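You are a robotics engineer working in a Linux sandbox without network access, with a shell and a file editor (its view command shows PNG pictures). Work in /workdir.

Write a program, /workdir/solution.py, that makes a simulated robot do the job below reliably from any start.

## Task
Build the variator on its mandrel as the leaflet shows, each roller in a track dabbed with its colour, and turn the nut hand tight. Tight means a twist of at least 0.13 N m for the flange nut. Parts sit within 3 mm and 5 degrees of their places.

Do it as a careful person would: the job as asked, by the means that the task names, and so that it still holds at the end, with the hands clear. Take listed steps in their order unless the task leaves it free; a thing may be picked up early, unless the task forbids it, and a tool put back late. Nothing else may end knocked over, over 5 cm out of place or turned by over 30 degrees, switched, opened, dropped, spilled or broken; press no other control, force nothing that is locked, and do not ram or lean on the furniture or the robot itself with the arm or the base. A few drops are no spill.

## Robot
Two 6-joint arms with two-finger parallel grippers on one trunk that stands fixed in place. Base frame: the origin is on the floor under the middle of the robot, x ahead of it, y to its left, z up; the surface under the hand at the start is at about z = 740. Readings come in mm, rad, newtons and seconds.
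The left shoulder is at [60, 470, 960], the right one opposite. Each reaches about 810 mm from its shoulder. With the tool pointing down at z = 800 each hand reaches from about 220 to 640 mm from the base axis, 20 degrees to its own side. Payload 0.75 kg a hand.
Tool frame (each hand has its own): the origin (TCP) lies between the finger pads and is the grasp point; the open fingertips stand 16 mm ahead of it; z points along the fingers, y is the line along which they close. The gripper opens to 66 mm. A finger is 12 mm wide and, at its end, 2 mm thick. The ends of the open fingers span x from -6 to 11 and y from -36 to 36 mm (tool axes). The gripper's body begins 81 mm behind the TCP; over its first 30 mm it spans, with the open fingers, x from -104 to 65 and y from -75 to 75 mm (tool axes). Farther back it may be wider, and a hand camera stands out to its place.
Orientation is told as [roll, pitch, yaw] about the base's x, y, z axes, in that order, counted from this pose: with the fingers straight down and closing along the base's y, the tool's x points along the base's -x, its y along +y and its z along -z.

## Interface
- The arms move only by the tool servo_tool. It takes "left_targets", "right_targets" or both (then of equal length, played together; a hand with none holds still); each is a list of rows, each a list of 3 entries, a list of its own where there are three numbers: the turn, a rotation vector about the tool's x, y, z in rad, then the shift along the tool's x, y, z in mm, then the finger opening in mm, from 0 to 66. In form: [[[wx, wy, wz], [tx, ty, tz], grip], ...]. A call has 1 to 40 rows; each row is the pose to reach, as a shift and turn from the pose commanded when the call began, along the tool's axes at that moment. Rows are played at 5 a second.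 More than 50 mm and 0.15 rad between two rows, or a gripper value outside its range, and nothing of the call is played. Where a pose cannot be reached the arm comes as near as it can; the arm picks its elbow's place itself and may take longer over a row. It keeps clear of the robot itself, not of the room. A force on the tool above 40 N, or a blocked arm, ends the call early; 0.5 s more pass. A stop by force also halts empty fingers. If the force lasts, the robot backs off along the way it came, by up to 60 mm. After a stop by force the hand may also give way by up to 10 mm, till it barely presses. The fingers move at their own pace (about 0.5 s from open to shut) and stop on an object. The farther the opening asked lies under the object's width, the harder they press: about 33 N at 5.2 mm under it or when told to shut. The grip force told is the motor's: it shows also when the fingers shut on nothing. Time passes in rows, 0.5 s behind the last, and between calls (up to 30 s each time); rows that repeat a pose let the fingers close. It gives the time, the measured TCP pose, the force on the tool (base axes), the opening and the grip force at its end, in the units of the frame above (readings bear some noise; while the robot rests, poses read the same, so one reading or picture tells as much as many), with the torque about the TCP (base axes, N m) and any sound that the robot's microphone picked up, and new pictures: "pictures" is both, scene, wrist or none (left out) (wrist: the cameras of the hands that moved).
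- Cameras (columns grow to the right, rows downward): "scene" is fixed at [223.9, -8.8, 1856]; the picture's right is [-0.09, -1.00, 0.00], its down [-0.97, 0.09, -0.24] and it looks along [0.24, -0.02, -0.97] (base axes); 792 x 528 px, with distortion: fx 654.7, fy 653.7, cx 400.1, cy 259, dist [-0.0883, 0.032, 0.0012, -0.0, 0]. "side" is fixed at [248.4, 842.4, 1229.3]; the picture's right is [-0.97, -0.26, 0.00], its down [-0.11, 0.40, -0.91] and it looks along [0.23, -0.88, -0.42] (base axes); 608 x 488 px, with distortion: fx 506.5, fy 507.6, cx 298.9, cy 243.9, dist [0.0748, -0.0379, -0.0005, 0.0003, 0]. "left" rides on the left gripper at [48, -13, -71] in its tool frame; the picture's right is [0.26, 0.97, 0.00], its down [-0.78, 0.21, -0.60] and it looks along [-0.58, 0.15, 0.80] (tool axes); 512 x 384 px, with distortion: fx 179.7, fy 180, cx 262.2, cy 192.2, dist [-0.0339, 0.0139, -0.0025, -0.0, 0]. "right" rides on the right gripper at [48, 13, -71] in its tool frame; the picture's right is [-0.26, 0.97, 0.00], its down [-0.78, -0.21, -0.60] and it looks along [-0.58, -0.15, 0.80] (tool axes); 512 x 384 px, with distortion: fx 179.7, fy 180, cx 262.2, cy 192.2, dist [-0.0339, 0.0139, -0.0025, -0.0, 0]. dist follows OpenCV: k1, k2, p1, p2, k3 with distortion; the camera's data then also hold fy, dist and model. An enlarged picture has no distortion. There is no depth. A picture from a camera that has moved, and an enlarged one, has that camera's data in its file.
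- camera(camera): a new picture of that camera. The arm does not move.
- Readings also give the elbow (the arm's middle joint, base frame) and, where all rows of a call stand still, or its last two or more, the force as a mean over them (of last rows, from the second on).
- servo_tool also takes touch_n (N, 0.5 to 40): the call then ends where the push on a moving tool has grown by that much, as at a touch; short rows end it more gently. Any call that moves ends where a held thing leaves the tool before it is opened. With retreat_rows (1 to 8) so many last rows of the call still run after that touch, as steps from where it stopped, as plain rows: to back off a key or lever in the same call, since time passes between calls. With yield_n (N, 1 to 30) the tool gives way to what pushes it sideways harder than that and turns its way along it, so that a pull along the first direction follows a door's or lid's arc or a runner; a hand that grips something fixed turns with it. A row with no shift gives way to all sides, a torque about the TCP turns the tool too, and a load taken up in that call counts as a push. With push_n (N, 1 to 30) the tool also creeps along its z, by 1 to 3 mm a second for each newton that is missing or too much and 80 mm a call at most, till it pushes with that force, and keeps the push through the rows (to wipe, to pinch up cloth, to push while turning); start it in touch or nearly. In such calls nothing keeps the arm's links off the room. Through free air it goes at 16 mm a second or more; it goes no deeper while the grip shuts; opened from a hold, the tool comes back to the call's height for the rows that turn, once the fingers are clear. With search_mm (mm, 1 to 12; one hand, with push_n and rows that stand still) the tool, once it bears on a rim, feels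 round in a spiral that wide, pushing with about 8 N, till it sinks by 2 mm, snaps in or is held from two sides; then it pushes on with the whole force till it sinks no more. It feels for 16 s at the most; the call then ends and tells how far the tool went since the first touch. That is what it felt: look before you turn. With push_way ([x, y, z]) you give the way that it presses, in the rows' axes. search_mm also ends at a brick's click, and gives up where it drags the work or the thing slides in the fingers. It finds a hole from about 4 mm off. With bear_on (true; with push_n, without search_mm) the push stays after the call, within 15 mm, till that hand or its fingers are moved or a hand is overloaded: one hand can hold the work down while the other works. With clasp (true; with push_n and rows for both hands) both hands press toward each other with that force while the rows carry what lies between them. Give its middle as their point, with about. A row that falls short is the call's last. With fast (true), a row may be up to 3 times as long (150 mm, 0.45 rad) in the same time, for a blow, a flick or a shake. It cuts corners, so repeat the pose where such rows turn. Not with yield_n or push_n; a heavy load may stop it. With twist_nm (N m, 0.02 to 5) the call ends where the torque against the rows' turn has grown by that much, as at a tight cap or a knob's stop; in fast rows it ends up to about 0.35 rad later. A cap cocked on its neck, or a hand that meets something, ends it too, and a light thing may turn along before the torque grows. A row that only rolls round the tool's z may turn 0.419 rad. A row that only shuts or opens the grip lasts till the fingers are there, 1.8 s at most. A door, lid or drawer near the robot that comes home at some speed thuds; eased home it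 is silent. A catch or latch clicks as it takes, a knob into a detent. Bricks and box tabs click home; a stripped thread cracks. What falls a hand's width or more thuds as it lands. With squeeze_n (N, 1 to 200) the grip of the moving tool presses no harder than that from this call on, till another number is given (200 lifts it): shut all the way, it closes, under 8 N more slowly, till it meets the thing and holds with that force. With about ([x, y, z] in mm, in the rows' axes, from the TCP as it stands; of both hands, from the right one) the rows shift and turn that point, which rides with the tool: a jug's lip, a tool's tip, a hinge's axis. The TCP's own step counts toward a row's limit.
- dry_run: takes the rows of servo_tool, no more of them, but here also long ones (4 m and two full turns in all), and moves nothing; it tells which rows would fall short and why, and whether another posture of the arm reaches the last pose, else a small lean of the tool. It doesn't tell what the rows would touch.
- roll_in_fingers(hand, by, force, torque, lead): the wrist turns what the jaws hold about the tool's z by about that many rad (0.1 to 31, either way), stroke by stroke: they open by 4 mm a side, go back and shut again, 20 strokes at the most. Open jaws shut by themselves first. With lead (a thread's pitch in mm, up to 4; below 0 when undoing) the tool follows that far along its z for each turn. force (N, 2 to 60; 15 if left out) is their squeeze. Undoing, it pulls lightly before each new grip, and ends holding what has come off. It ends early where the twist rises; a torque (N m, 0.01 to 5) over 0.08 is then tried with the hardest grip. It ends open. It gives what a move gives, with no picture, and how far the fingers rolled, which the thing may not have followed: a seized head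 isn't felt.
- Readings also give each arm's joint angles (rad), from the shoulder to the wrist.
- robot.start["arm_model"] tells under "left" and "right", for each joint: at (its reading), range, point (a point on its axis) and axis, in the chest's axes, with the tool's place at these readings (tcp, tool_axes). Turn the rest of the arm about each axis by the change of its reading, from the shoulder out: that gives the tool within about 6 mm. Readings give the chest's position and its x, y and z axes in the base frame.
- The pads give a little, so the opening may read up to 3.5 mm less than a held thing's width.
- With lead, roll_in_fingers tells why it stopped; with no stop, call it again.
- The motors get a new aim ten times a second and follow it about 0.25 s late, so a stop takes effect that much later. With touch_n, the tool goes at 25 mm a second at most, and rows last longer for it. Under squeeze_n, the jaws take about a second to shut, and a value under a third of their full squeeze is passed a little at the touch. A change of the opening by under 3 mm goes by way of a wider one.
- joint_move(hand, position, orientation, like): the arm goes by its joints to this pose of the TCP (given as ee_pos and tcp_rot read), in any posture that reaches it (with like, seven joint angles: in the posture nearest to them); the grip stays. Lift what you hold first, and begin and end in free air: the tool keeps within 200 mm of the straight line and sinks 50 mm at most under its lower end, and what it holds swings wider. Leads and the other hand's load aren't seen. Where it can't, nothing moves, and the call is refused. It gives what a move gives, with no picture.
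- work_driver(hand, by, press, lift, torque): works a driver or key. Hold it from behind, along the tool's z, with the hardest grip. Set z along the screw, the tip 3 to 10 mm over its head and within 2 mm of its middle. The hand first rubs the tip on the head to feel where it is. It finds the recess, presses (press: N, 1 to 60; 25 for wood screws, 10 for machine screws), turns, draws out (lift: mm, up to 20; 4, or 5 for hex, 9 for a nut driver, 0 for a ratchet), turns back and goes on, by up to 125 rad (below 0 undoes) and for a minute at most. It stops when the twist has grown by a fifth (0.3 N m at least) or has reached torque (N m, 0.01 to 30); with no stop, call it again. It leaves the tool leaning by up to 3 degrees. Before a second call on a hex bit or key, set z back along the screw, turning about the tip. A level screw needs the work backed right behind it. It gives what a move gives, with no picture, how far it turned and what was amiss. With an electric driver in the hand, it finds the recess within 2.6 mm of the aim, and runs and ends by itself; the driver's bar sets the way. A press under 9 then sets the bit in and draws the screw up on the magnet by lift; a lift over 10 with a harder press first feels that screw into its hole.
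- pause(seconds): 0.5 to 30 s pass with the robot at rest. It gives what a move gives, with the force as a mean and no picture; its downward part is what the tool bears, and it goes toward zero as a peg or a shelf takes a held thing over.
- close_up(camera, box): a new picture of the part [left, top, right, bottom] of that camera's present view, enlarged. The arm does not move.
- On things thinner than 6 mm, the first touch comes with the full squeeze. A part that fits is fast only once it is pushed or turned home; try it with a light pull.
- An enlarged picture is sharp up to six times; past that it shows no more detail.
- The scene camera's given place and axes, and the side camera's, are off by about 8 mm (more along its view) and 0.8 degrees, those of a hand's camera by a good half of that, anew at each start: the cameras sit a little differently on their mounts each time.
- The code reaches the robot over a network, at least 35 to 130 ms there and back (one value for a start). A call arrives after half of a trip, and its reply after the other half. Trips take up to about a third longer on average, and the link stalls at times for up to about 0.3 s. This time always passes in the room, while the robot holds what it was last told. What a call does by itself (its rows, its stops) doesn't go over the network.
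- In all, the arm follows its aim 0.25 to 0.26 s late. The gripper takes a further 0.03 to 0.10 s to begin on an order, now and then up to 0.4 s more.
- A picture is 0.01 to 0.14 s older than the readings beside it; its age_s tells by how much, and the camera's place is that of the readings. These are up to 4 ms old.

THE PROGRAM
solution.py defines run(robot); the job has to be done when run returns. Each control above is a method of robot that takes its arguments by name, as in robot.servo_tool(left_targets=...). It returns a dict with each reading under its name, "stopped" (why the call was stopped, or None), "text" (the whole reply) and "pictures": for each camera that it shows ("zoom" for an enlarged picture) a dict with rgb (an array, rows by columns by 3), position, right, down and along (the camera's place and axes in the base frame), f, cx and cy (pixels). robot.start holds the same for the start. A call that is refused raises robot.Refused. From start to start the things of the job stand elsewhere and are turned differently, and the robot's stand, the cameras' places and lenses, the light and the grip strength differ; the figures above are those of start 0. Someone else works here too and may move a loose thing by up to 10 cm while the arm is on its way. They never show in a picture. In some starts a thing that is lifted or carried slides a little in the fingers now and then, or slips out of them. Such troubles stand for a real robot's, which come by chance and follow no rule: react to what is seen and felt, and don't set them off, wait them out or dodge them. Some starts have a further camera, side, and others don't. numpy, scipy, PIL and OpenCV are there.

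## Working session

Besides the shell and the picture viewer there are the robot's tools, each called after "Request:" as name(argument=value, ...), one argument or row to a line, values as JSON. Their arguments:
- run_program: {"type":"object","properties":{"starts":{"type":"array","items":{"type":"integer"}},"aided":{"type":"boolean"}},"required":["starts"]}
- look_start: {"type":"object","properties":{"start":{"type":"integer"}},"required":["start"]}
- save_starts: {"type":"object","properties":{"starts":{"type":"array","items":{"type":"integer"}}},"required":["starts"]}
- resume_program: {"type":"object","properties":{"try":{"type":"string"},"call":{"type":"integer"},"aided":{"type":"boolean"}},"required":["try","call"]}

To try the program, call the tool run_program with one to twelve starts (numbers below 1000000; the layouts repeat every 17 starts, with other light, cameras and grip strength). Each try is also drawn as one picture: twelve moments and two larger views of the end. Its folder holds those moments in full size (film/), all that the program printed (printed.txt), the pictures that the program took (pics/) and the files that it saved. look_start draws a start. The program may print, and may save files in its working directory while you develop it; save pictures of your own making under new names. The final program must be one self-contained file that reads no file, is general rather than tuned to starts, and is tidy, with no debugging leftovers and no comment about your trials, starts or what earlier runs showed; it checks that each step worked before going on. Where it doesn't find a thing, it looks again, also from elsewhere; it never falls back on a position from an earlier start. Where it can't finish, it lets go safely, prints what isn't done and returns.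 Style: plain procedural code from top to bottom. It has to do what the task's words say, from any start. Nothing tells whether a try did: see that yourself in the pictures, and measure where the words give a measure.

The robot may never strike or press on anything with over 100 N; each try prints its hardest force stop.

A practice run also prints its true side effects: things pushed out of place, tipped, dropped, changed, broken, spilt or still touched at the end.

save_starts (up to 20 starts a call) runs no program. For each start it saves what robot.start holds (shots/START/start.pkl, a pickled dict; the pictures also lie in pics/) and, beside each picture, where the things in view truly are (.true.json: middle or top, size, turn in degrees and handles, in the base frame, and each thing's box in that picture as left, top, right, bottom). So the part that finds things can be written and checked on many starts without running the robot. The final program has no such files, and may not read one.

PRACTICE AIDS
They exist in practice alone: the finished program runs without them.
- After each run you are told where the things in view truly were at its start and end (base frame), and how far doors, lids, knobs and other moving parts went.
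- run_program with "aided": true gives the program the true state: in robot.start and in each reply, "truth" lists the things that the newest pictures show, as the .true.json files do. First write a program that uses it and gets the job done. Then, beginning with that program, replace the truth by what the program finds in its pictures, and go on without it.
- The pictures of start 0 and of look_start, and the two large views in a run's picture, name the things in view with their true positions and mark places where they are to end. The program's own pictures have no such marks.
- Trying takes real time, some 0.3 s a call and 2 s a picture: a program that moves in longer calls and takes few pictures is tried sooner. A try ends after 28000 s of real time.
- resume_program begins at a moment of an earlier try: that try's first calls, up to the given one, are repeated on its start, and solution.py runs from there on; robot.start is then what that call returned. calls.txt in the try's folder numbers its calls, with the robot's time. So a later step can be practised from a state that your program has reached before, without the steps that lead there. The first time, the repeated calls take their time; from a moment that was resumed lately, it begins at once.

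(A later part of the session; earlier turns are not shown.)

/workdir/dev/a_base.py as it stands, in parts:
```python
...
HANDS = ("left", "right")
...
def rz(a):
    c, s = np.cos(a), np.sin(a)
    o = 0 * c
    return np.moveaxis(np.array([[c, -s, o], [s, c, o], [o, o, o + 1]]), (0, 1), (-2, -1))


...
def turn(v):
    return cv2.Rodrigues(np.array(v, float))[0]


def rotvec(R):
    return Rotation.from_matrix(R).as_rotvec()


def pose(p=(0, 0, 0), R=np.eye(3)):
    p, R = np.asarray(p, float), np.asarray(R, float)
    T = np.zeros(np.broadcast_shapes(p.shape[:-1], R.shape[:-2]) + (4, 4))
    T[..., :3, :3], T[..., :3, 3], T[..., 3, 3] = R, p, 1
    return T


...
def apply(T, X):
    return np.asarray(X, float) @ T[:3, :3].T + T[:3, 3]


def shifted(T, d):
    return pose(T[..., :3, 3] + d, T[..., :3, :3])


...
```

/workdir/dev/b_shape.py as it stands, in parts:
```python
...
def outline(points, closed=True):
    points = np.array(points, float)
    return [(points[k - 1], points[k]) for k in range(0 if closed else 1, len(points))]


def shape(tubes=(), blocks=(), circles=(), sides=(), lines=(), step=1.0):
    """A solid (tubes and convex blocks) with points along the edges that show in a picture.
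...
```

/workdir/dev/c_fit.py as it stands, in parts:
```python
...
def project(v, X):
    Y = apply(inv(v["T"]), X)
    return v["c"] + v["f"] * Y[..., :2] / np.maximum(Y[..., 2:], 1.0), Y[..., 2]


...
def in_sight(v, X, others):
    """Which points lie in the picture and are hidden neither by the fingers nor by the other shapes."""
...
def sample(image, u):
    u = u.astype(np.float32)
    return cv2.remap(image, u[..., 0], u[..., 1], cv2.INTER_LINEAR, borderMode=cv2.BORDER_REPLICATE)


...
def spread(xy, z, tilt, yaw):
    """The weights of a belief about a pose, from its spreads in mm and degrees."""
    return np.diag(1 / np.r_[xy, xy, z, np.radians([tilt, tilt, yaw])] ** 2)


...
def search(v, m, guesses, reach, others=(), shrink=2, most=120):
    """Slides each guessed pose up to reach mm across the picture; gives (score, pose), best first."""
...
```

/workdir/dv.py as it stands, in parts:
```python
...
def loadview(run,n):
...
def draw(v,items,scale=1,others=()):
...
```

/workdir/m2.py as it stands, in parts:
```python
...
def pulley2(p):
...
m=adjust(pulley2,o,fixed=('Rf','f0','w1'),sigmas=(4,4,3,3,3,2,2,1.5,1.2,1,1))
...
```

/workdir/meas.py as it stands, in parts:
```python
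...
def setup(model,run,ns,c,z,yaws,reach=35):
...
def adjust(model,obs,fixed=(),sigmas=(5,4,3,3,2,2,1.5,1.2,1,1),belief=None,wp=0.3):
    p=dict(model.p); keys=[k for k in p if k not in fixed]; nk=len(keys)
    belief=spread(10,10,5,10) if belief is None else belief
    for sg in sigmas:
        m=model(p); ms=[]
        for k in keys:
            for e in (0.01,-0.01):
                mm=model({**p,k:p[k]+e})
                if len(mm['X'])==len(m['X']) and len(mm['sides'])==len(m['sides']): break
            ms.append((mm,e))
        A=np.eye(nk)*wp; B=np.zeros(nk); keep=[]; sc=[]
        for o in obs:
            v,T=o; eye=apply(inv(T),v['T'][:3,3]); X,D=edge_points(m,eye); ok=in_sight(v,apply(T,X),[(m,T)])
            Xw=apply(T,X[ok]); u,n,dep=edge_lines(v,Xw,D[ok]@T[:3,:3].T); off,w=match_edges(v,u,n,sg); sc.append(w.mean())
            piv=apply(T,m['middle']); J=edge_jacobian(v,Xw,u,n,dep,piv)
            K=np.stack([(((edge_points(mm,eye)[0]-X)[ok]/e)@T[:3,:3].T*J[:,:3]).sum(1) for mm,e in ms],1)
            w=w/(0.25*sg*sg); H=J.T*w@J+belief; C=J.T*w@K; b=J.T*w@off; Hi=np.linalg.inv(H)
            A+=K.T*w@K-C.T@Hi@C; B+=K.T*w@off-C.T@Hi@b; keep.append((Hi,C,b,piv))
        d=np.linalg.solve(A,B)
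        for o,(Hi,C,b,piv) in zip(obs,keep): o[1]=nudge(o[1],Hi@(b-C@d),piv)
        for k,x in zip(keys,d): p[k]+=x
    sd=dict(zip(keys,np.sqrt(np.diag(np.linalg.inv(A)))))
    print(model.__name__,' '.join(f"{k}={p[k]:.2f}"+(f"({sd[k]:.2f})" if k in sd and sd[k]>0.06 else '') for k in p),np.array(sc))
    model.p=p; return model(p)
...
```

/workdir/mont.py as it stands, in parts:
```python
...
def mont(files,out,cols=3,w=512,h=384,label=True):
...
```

View /workdir/pics/m.png

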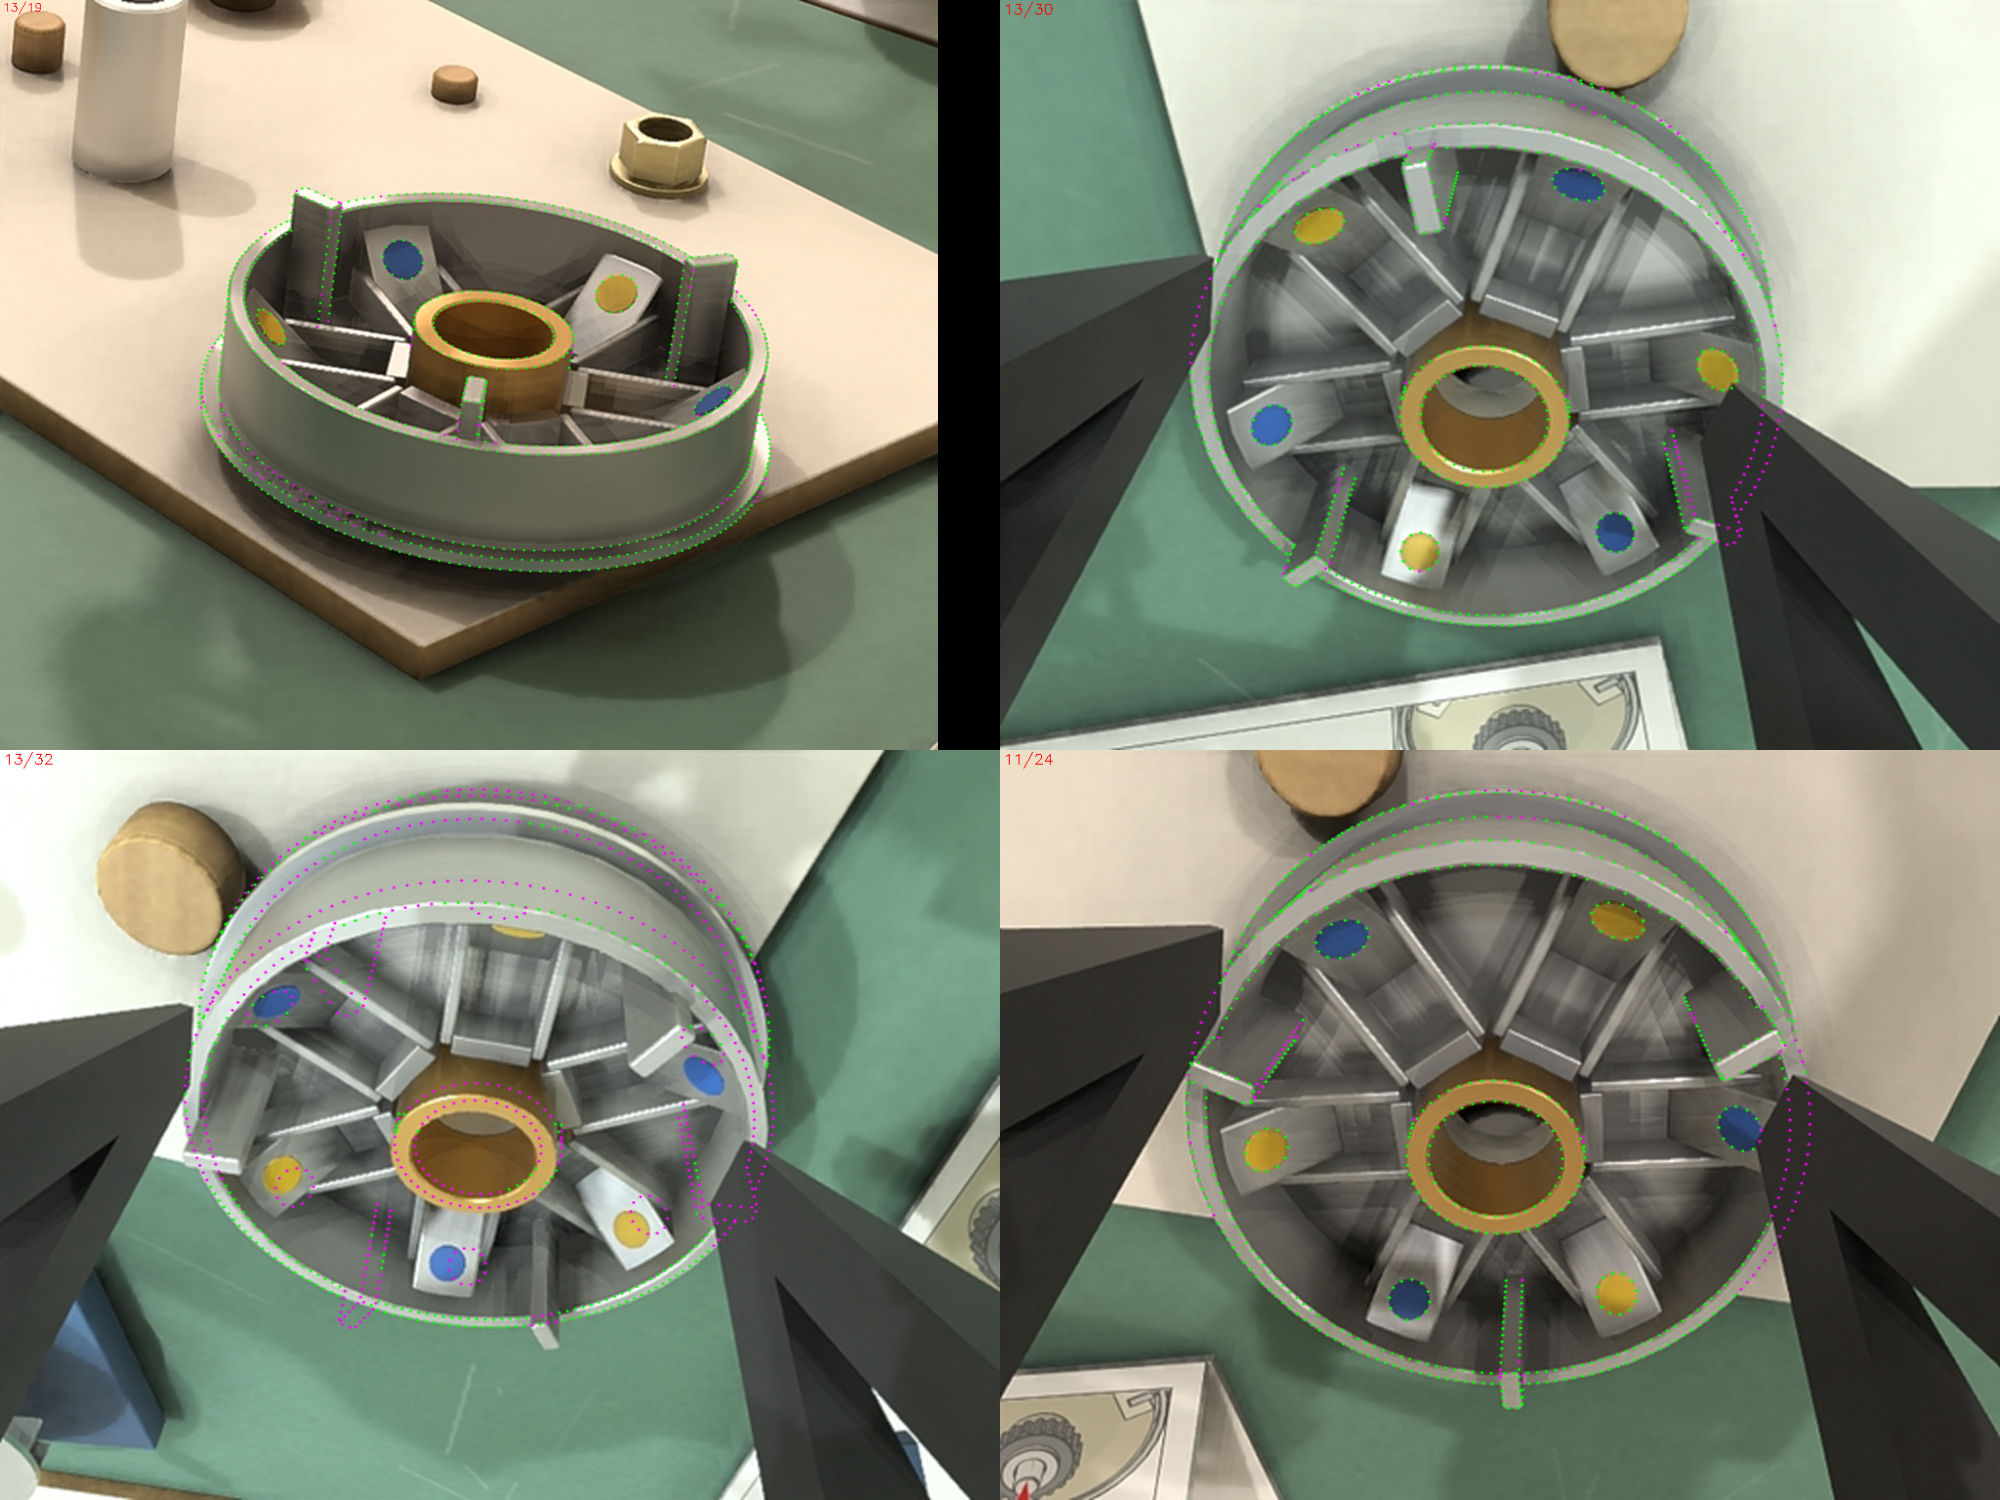

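```bash
cd /workdir; sed -i 's/    p=dict(model.p); keys=/    p={k:x+0.0137*np.sin(i+1.0)*(k not in fixed) for i,(k,x) in enumerate(model.p.items())}; keys=/; s/for e in (0.01,-0.01):/for e in (0.003,-0.003):/' meas.py; python3 m2.py
```

```text
pulley2 Ri=52.11 Ro=55.40 zr=36.26 Rf=59.00 f0=11.00 f1=13.74 hi=12.35 ho=16.45 hz=33.29 r0=42.59 r1=52.93 rw=1.90 rz=45.31 dr=45.96 dz=25.15 dd=4.68 da=7.43 w0=17.81 w1=49.00 wi=8.76 wo=8.96 tz=21.08 i0=19.22 i1=20.44 iw=8.20 iz=22.25 fz=14.08 r2=51.87 pw=7.49 hb=1.74(0.09) [0.71 0.72 0.62 0.73 0.74 0.68 0.6  0.67 0.72]
```

View /workdir/pics/m.png

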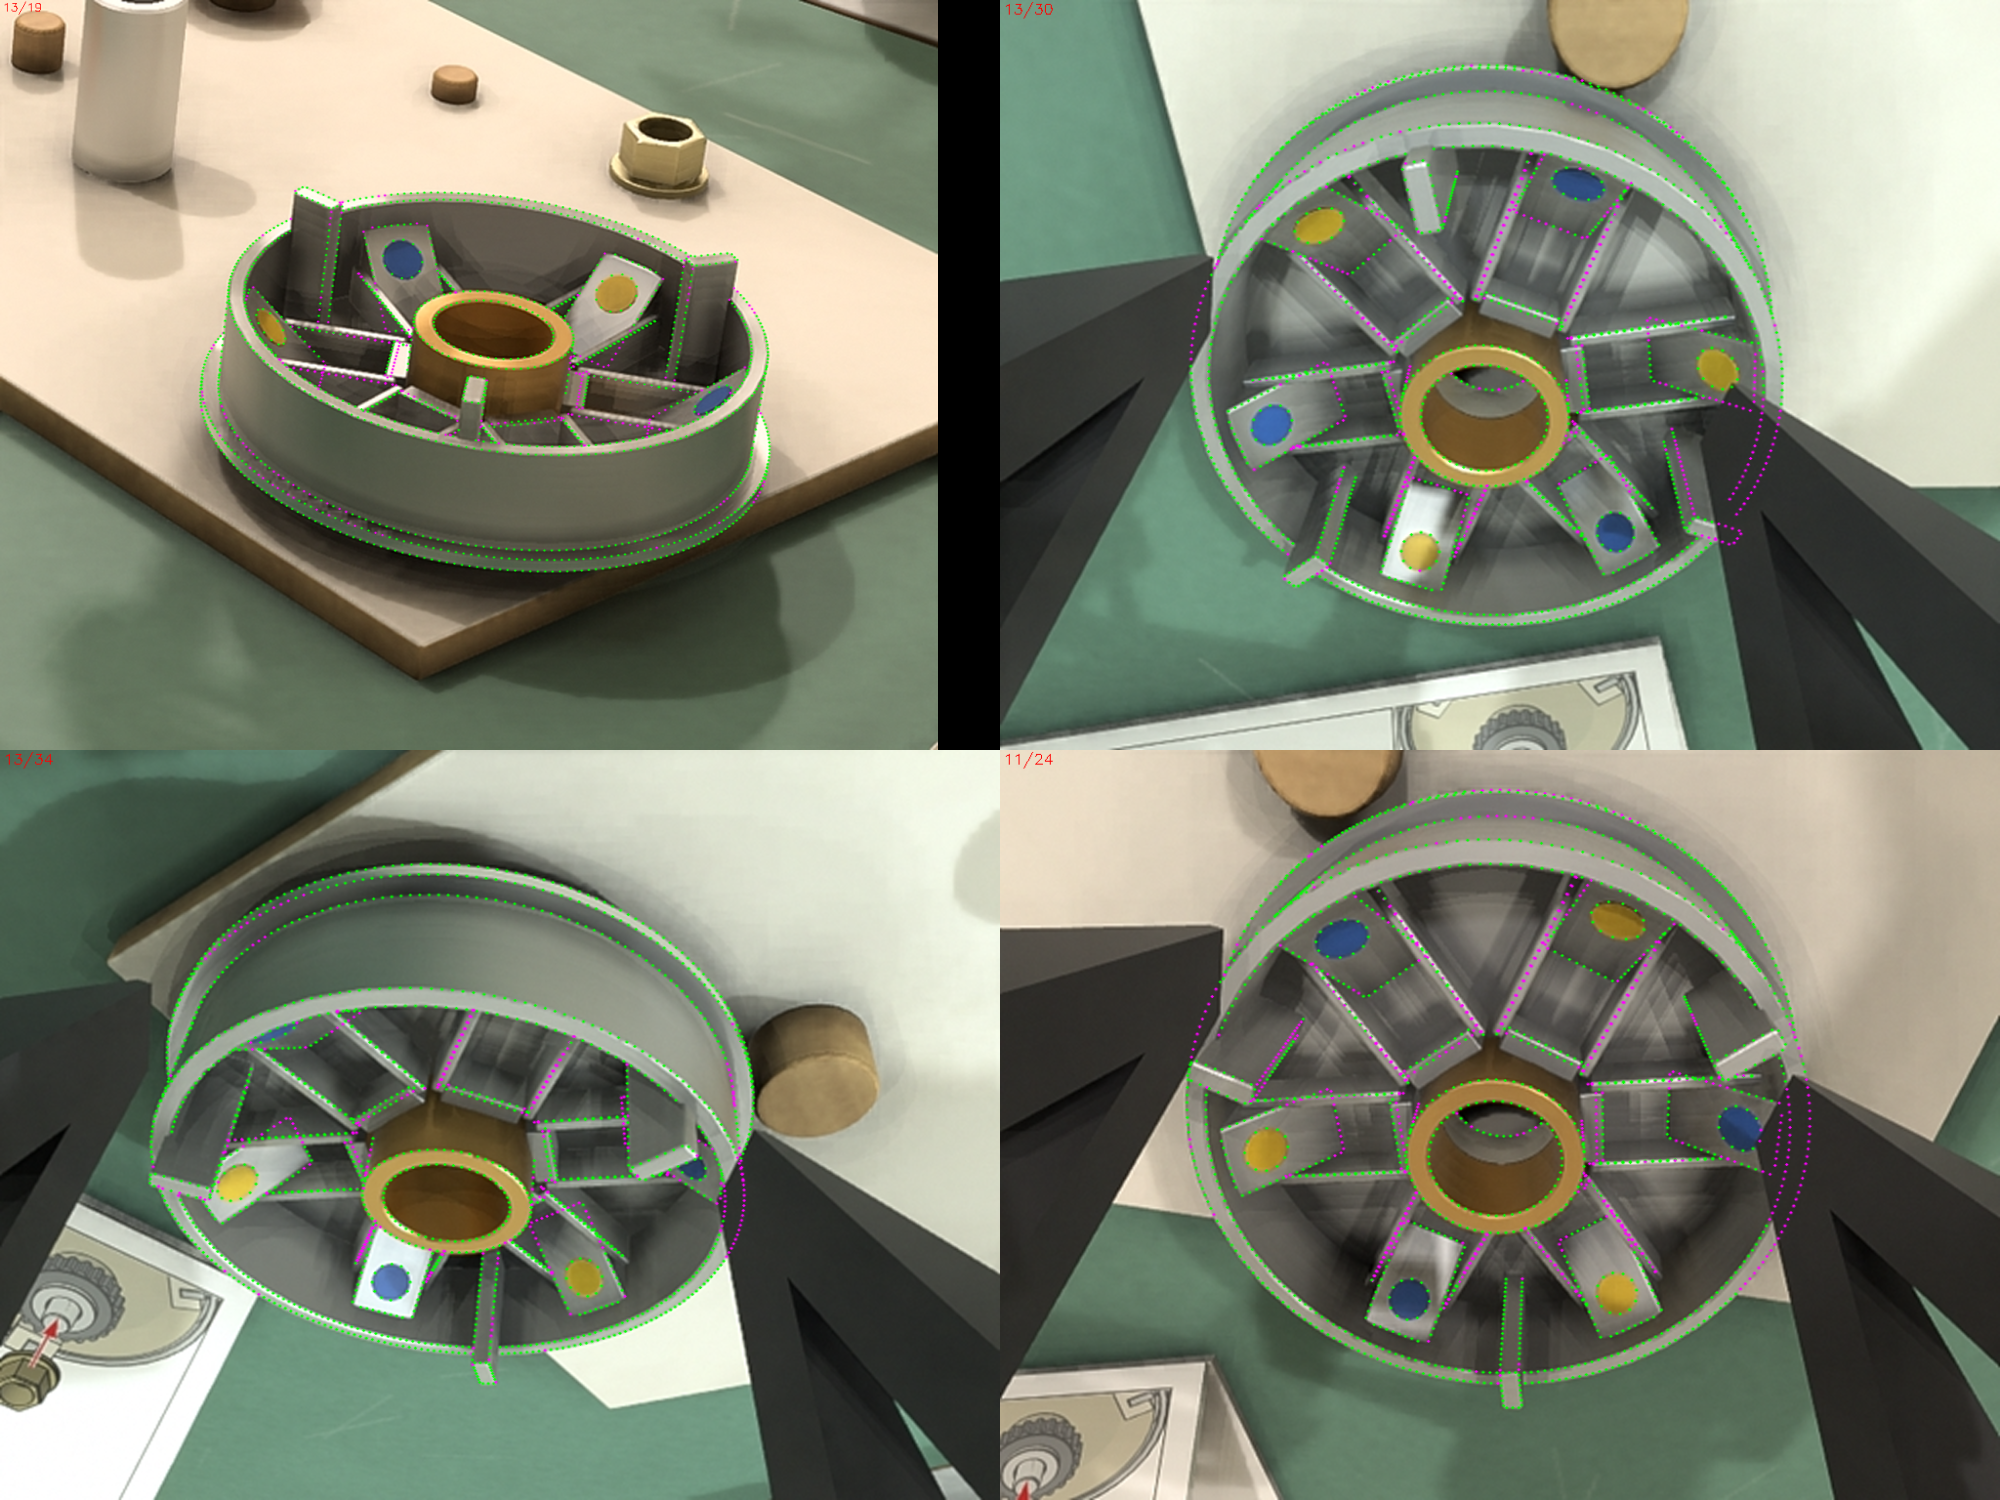

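```bash
cd /workdir; cat >> m2.py <<'E'
pickle.dump(([(v['name'],T) for v,T in o],pulley2.p),open('pul2.pkl','wb'))
xs=np.arange(14,54,0.1); ys=np.arange(-13,13,0.1); ims=[]
occ=shape(tubes=[(52,55.4,12,36.3),(12.4,16.4,0,33.3)])
for z in (13,14,15,20,21,22,23,24):
    acc=0;cnt=0
    G=np.stack(np.broadcast_arrays(xs[None],ys[:,None],z),-1).reshape(-1,3)
    for v,T in o:
        for k in range(6):
            X=apply(T,G@rz(np.pi/6+k*np.pi/3).T); ok=in_sight(v,X,[(occ,T)]).reshape(len(ys),len(xs))
            im=sample(v['raw'],project(v,X)[0].reshape(len(ys),len(xs),2)).astype(float)
            acc=acc+im*ok[...,None]; cnt=cnt+ok[...,None]
    im=np.clip(acc/np.maximum(cnt,1)*1.5,0,255).astype(np.uint8)[...,::-1].copy()
    for x in range(15,54,5): cv2.line(im,((x-14)*10,0),((x-14)*10,10),(0,0,255),1)
    for y in range(-10,11,1): cv2.line(im,(0,(y+13)*10),(10 if y%5==0 else 4,(y+13)*10),(0,0,255),1)
    cv2.putText(im,str(z),(15,250),0,0.6,(0,0,255),1); ims.append(im)
mont(ims,'pics/m.png',4,400,260)
E
python3 m2.py
```

```text
pulley2 Ri=52.11 Ro=55.40 zr=36.26 Rf=59.00 f0=11.00 f1=13.74 hi=12.35 ho=16.45 hz=33.29 r0=42.59 r1=52.93 rw=1.90 rz=45.31 dr=45.96 dz=25.15 dd=4.68 da=7.43 w0=17.81 w1=49.00 wi=8.76 wo=8.96 tz=21.08 i0=19.22 i1=20.44 iw=8.20 iz=22.25 fz=14.08 r2=51.87 pw=7.49 hb=1.74(0.09) [0.71 0.72 0.62 0.73 0.74 0.68 0.6  0.67 0.72]
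```

View /workdir/pics/m.png

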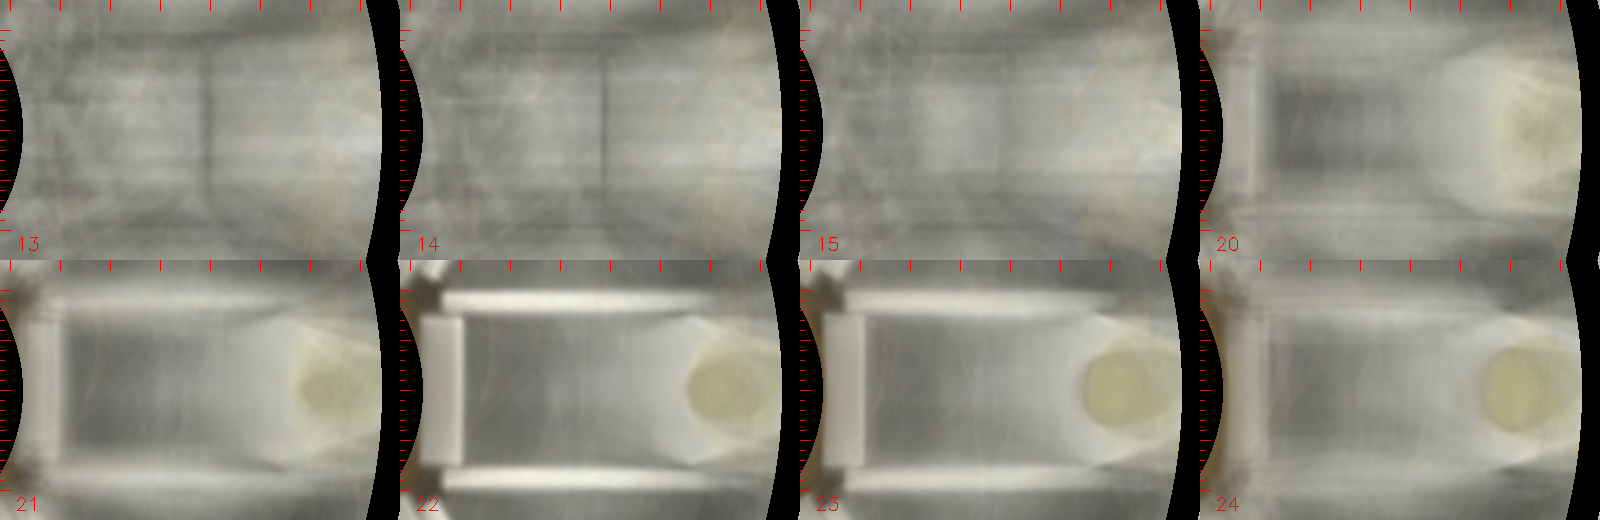

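```bash
cd /workdir
cat > m3.py <<'E'
from meas import *
def plate(p):
    a=np.arcsin(p['nw']/50); zn=p['zr']+(50-p['rn'])*p['sl']/10
    x=50*np.cos(a); lines=[]
    for k in range(3):
        lines+=outline(np.array([(x,p['nw'],p['zr']),(p['rn'],p['nw'],zn),(p['rn'],-p['nw'],zn),(x,-p['nw'],p['zr'])])@rz(k*third).T,False)
    return shape(tubes=[(p['rb'],p['rh'],p['zc'],18)],circles=[(50,p['zr'],0,0,k*third+a,(k+1)*third-a) for k in range(3)]+[(p['rh'],18),(p['rh'],p['zc']),(p['rb'],18)],sides=[(p['rh'],p['zc'],18)],lines=lines,step=1.5)
plate.p=dict(nw=6,rn=40,zr=2,sl=4,rh=13,rb=6.5,zc=12)
if __name__=='__main__':
    o=setup(plate,A,[14,20,56,58],(488,-201),755,[-98,-68,-38,-8],reach=30)+setup(plate,B,[8,14,46,48],(691,-292),745,[-115,-85,-55,-25],reach=30)
    m=adjust(plate,o,sigmas=(8,6,5,4,3,3,2,2,1.5,1.2,1,1))
    for v,T in o: print(v['name'],T[:3,3],np.degrees(rotvec(T[:3,:3])))
    mont([draw(v,[(m,T)],1) for v,T in o],'pics/m.png',4,500,375)
E
python3 m3.py
```

```text
13/14 0.57 [ 2.92 27.51  8.96] [  0.59  -2.05 -98.43]
13/20 0.59 [-5.48  7.81 -1.58] [ -0.41   0.34 -97.94]
13/56 0.51 [-8.03  0.68  1.31] [   2.28    0.07 -100.08]
13/58 0.51 [-7.76 -8.   -1.19] [  4.76   4.14 -99.54]
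11/8 0.61 [-13.21 -13.29   8.13] [  -6.17    2.32 -115.53]
11/14 0.49 [-11.51  18.08   5.84] [  -4.02    0.85 -113.31]
11/46 0.6 [-1.99 -1.83 -2.13] [  -3.1     5.11 -116.25]
11/48 0.5 [-19.42  -7.77   2.18] [ -1.87   4.61 -69.53]
plate nw=6.63 rn=38.80 zr=2.15 sl=0.25 rh=14.85 rb=6.98 zc=11.03 [0.61 0.79 0.78 0.46 0.81 0.62 0.77 0.32]
13/14 [ 488.36 -167.59  766.96] [  0.77  -1.69 -97.85]
13/20 [ 482.3  -193.01  753.  ] [ -0.4    0.37 -98.74]
13/56 [ 480.22 -200.15  756.92] [   0.02    0.39 -100.25]
13/58 [ 480.29 -209.18  754.38] [  3.61   4.01 -98.36]
11/8 [ 678.03 -304.7   753.51] [  -6.28    2.48 -115.36]
11/14 [ 681.14 -279.42  747.97] [  -5.47    1.84 -114.46]
11/46 [ 689.   -293.98  743.15] [  -3.64    5.25 -115.66]
11/48 [ 674.14 -300.52  746.32] [ -1.82   5.62 -68.64]
```

View /workdir/pics/m.png

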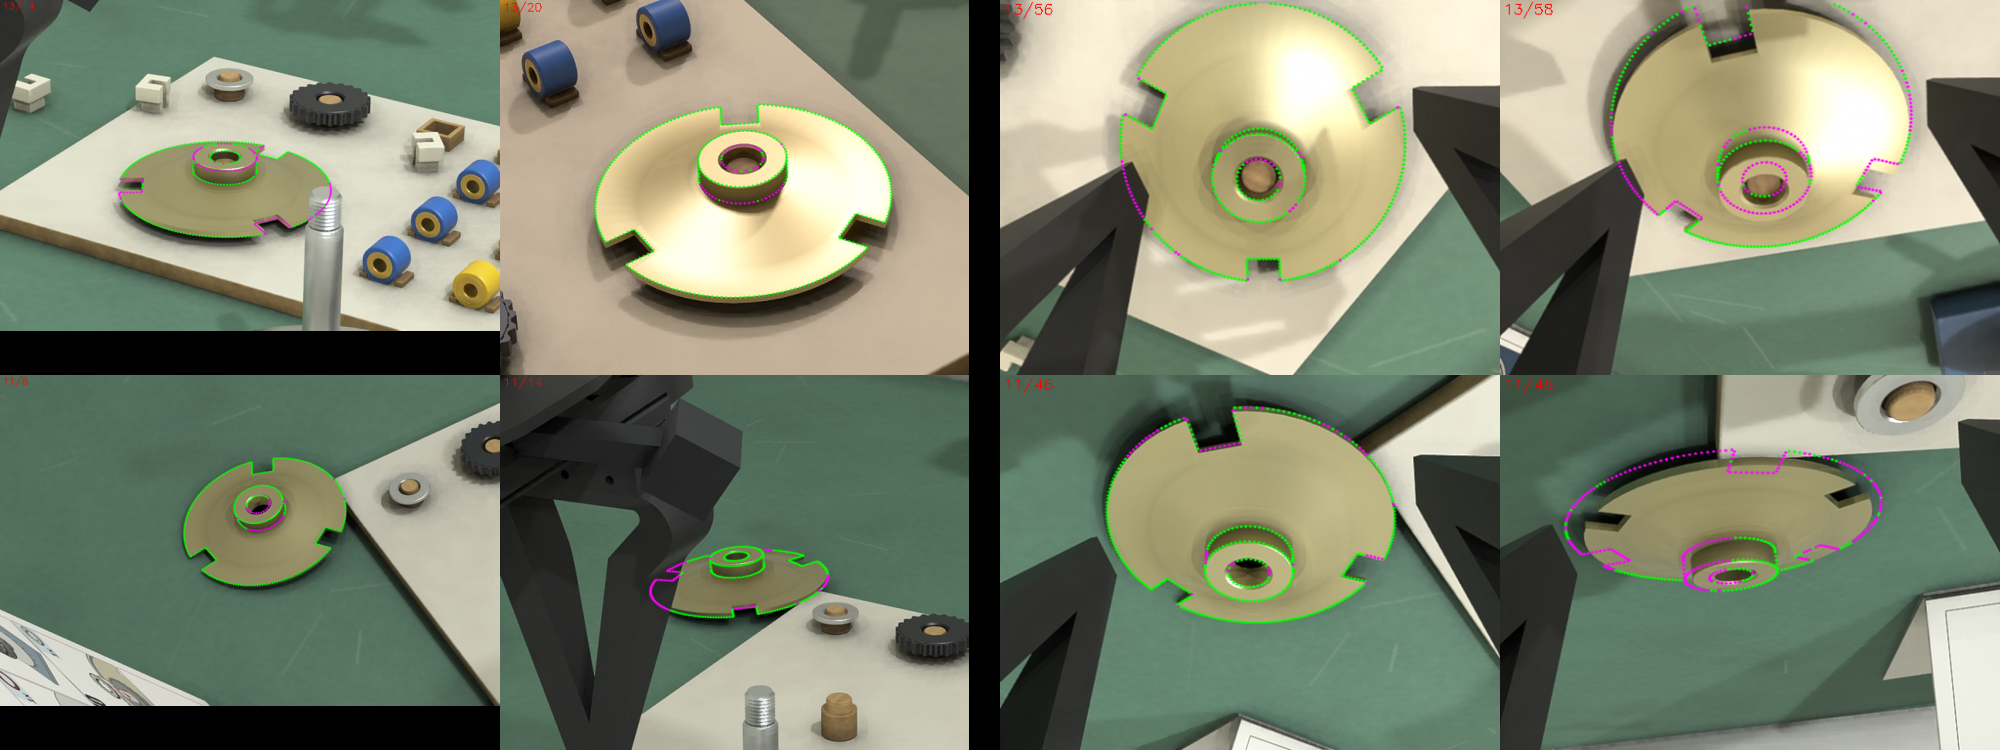

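```bash
cd /workdir; cat >> meas.py <<'E'
def multi(model,run,ns,c,z,yaws,reach=30,R0=np.eye(3),belief=(10,6,2,10)):
    m=model(model.p); out=[]
    for n in ns:
        v=loadview(run,n); G=[]
        for y in yaws:
            T=pose([c[0],c[1],z],rz(np.radians(y))@R0); d=T[:3,3]-v['T'][:3,3]
            G+=[shifted(T,d*s) for s in ((-0.1,-0.05,0,0.05,0.1) if v['cam'] in HANDS else (0,))]
        best=None
        for s,T in search(v,m,G,reach,shrink=3)[:6]:
            r=fit([v],m,T,spread(*belief),sigmas=(6,5,4,3,2,1.5))
            if best is None or r[1]>best[1]: best=r
        out.append([v,best[0]]); print(v['name'],round(best[1],2),(best[0][:3,3]-[c[0],c[1],z]).round(0),np.degrees(rotvec(best[0][:3,:3])).round(0),end='; ')
    print(); return out
E
cat > m4.py <<'E'
from meas import *
def plate(p):
    a=np.arcsin(p['nw']/50); x=50*np.cos(a); lines=[]; bl=[]
    for k in range(3):
        for z in (p['zr'],p['z0']): lines+=outline(np.array([(x,p['nw'],z),(p['rn'],p['nw'],z),(p['rn'],-p['nw'],z),(x,-p['nw'],z)])@rz(k*third).T,False)
        t=np.linspace(a,third-a,10)
        for t0,t1 in zip(t,t[1:]):
            q=np.array([(38*np.cos(t0),p['nw'] if t0==a else 38*np.sin(t0)),(50*np.cos(t0),50*np.sin(t0)),(50*np.cos(t1),50*np.sin(t1)),(38*np.cos(t1),38*np.sin(t1))])
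            if t1==t[-1]: q[3]=(rz(third)@[38,-p['nw'],0])[:2]
            bl.append(np.array([(*u,z) for z in (p['z0'],p['zr']) for u in q])@rz(k*third).T)
    return shape(tubes=[(p['rb'],p['rh'],p['zc'],18),(15,p['rn'],0,2),(15,22,2,7)],blocks=bl,circles=[(50,z,0,0,k*third+a,(k+1)*third-a) for k in range(3) for z in (p['zr'],p['z0'])]+[(p['rh'],18),(p['rh'],p['zc']),(p['rb'],18)],sides=[(p['rh'],p['zc'],18)],lines=lines,step=1.5)
plate.p=dict(nw=6.63,rn=38.8,zr=2.15,z0=0,rh=14.85,rb=7.9,zc=11)
o=multi(plate,A,[14,20,56,58],(488,-201),755,[-98])+multi(plate,B,[8,46,48],(691,-292),745,[-115],R0=turn([0,0,0]),belief=(10,6,6,10))
m=adjust(plate,o,sigmas=(3,2,2,1.5,1.2,1,1)); ims=[draw(v,[(m,T)]) for v,T in (o[1],o[3],o[6])]
def tube(R,rb,h):
    def f(p): return shape(tubes=[(p['rb'],p['R'],0,p['h'])],circles=[(p['R'],p['h']),(p['R'],0),(p['rb'],p['h'])],sides=[(p['R'],0,p['h'])],step=0.7)
    f.p=dict(R=R,rb=rb,h=h); return f
for name,f,obs in (('boss',tube(12,7.7,46),[(A,[16,22,40,42],(413,234),749),(B,[34,36],(340,331),740)]),('ring',tube(16.5,12.4,4),[(A,[44,46],(353,193),757),(B,[38,40],(415,254),757)]),
   ('shim',tube(16.5,7.9,2),[(A,[48,50],(381,330),757),(B,[42,44],(432,393),757)]),('washer',tube(12,6.4,2.5),[(A,[64,66,15,21],(527,-310),757),(B,[54],(600,-256),757)])):
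    print(name); o=sum([multi(f,r,ns,c,z,[0]) for r,ns,c,z in obs],[])
    m=adjust(f,o,fixed=('R',),sigmas=(3,2,2,1.5,1.2,1,1),belief=spread(10,10,1,1)); ims+=[draw(v,[(m,T)]) for v,T in (o[1],o[-1])]
mont(ims,'pics/m.png',4,500,375)
E
python3 m4.py
```

```text
13/14 0.68 [ 5. 22.  7.] [  1.  -1. -98.]; 13/20 0.89 [-6.  8. -2.] [ -0.   1. -99.]; 13/56 0.78 [-8.  1.  2.] [  -0.    0. -100.]; 13/58 0.68 [-6. -6.  0.] [  -0.    2. -100.]; 
11/8 0.82 [-14. -15.   6.] [  -6.    2. -115.]; 11/46 0.86 [-1. -1. -2.] [  -4.    5. -116.]; 11/48 0.64 [-2. -6. -5.] [  -3.    4. -113.]; 
plate nw=6.66 rn=38.87 zr=2.50 z0=0.08 rh=14.92 rb=8.08 zc=10.24 [0.69 0.9  0.75 0.81 0.81 0.86 0.48]
boss
13/16 0.76 [ 9. 16.  2.] [ 0. -1. -1.]; 13/22 0.85 [2. 1. 2.] [-1. -1.  9.]; 13/40 0.75 [ 6. -5. -2.] [ 2. -1.  5.]; 13/42 0.69 [  7. -13.   5.] [ 1. -2. -0.]; 
11/34 0.66 [ 1. -2.  1.] [ 1. -2. -0.]; 11/36 0.65 [ -8. -24.   3.] [-1. -2. -5.]; 
f R=12.00 rb=7.22 h=45.86 [0.81 0.73 0.81 0.69 0.87 0.68]
ring
13/44 0.86 [ 3. -6. -0.] [ 1. -2. -0.]; 13/46 0.78 [  4. -14.   4.] [ 0. -2. -0.]; 
11/38 0.87 [-3. -3.  3.] [ 1. -4. -0.]; 11/40 0.77 [-11. -21.   4.] [-0. -2. -0.]; 
f R=16.50 rb=12.63 h=3.47 [0.87 0.79 0.84 0.8 ]
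shim
13/48 0.87 [ 3. -5. -0.] [ 2.  1. -1.]; 13/50 0.89 [  8. -12.   4.] [ 1. -1. -0.]; 
11/42 0.9 [-3. -2.  4.] [ 2. -2. -2.]; 11/44 0.89 [ -6. -22.   3.] [ 0. -1.  0.]; 
f R=16.50 rb=7.95 h=1.95 [0.83 0.82 0.85 0.83]
washer
13/64 0.79 [-2. -6.  3.] [0. 0. 1.]; 13/66 0.74 [ -2. -10.  -1.] [1. 1. 1.]; 13/15 0.82 [10. 18.  9.] [ 0. -1. -1.]; 13/21 0.87 [ 6. -5.  3.] [1. 1. 0.]; 
11/54 0.83 [ 2. -2.  0.] [-0.  0.  0.]; 
f R=12.00 rb=6.75 h=2.43 [0.77 0.73 0.78 0.92 0.79]
```

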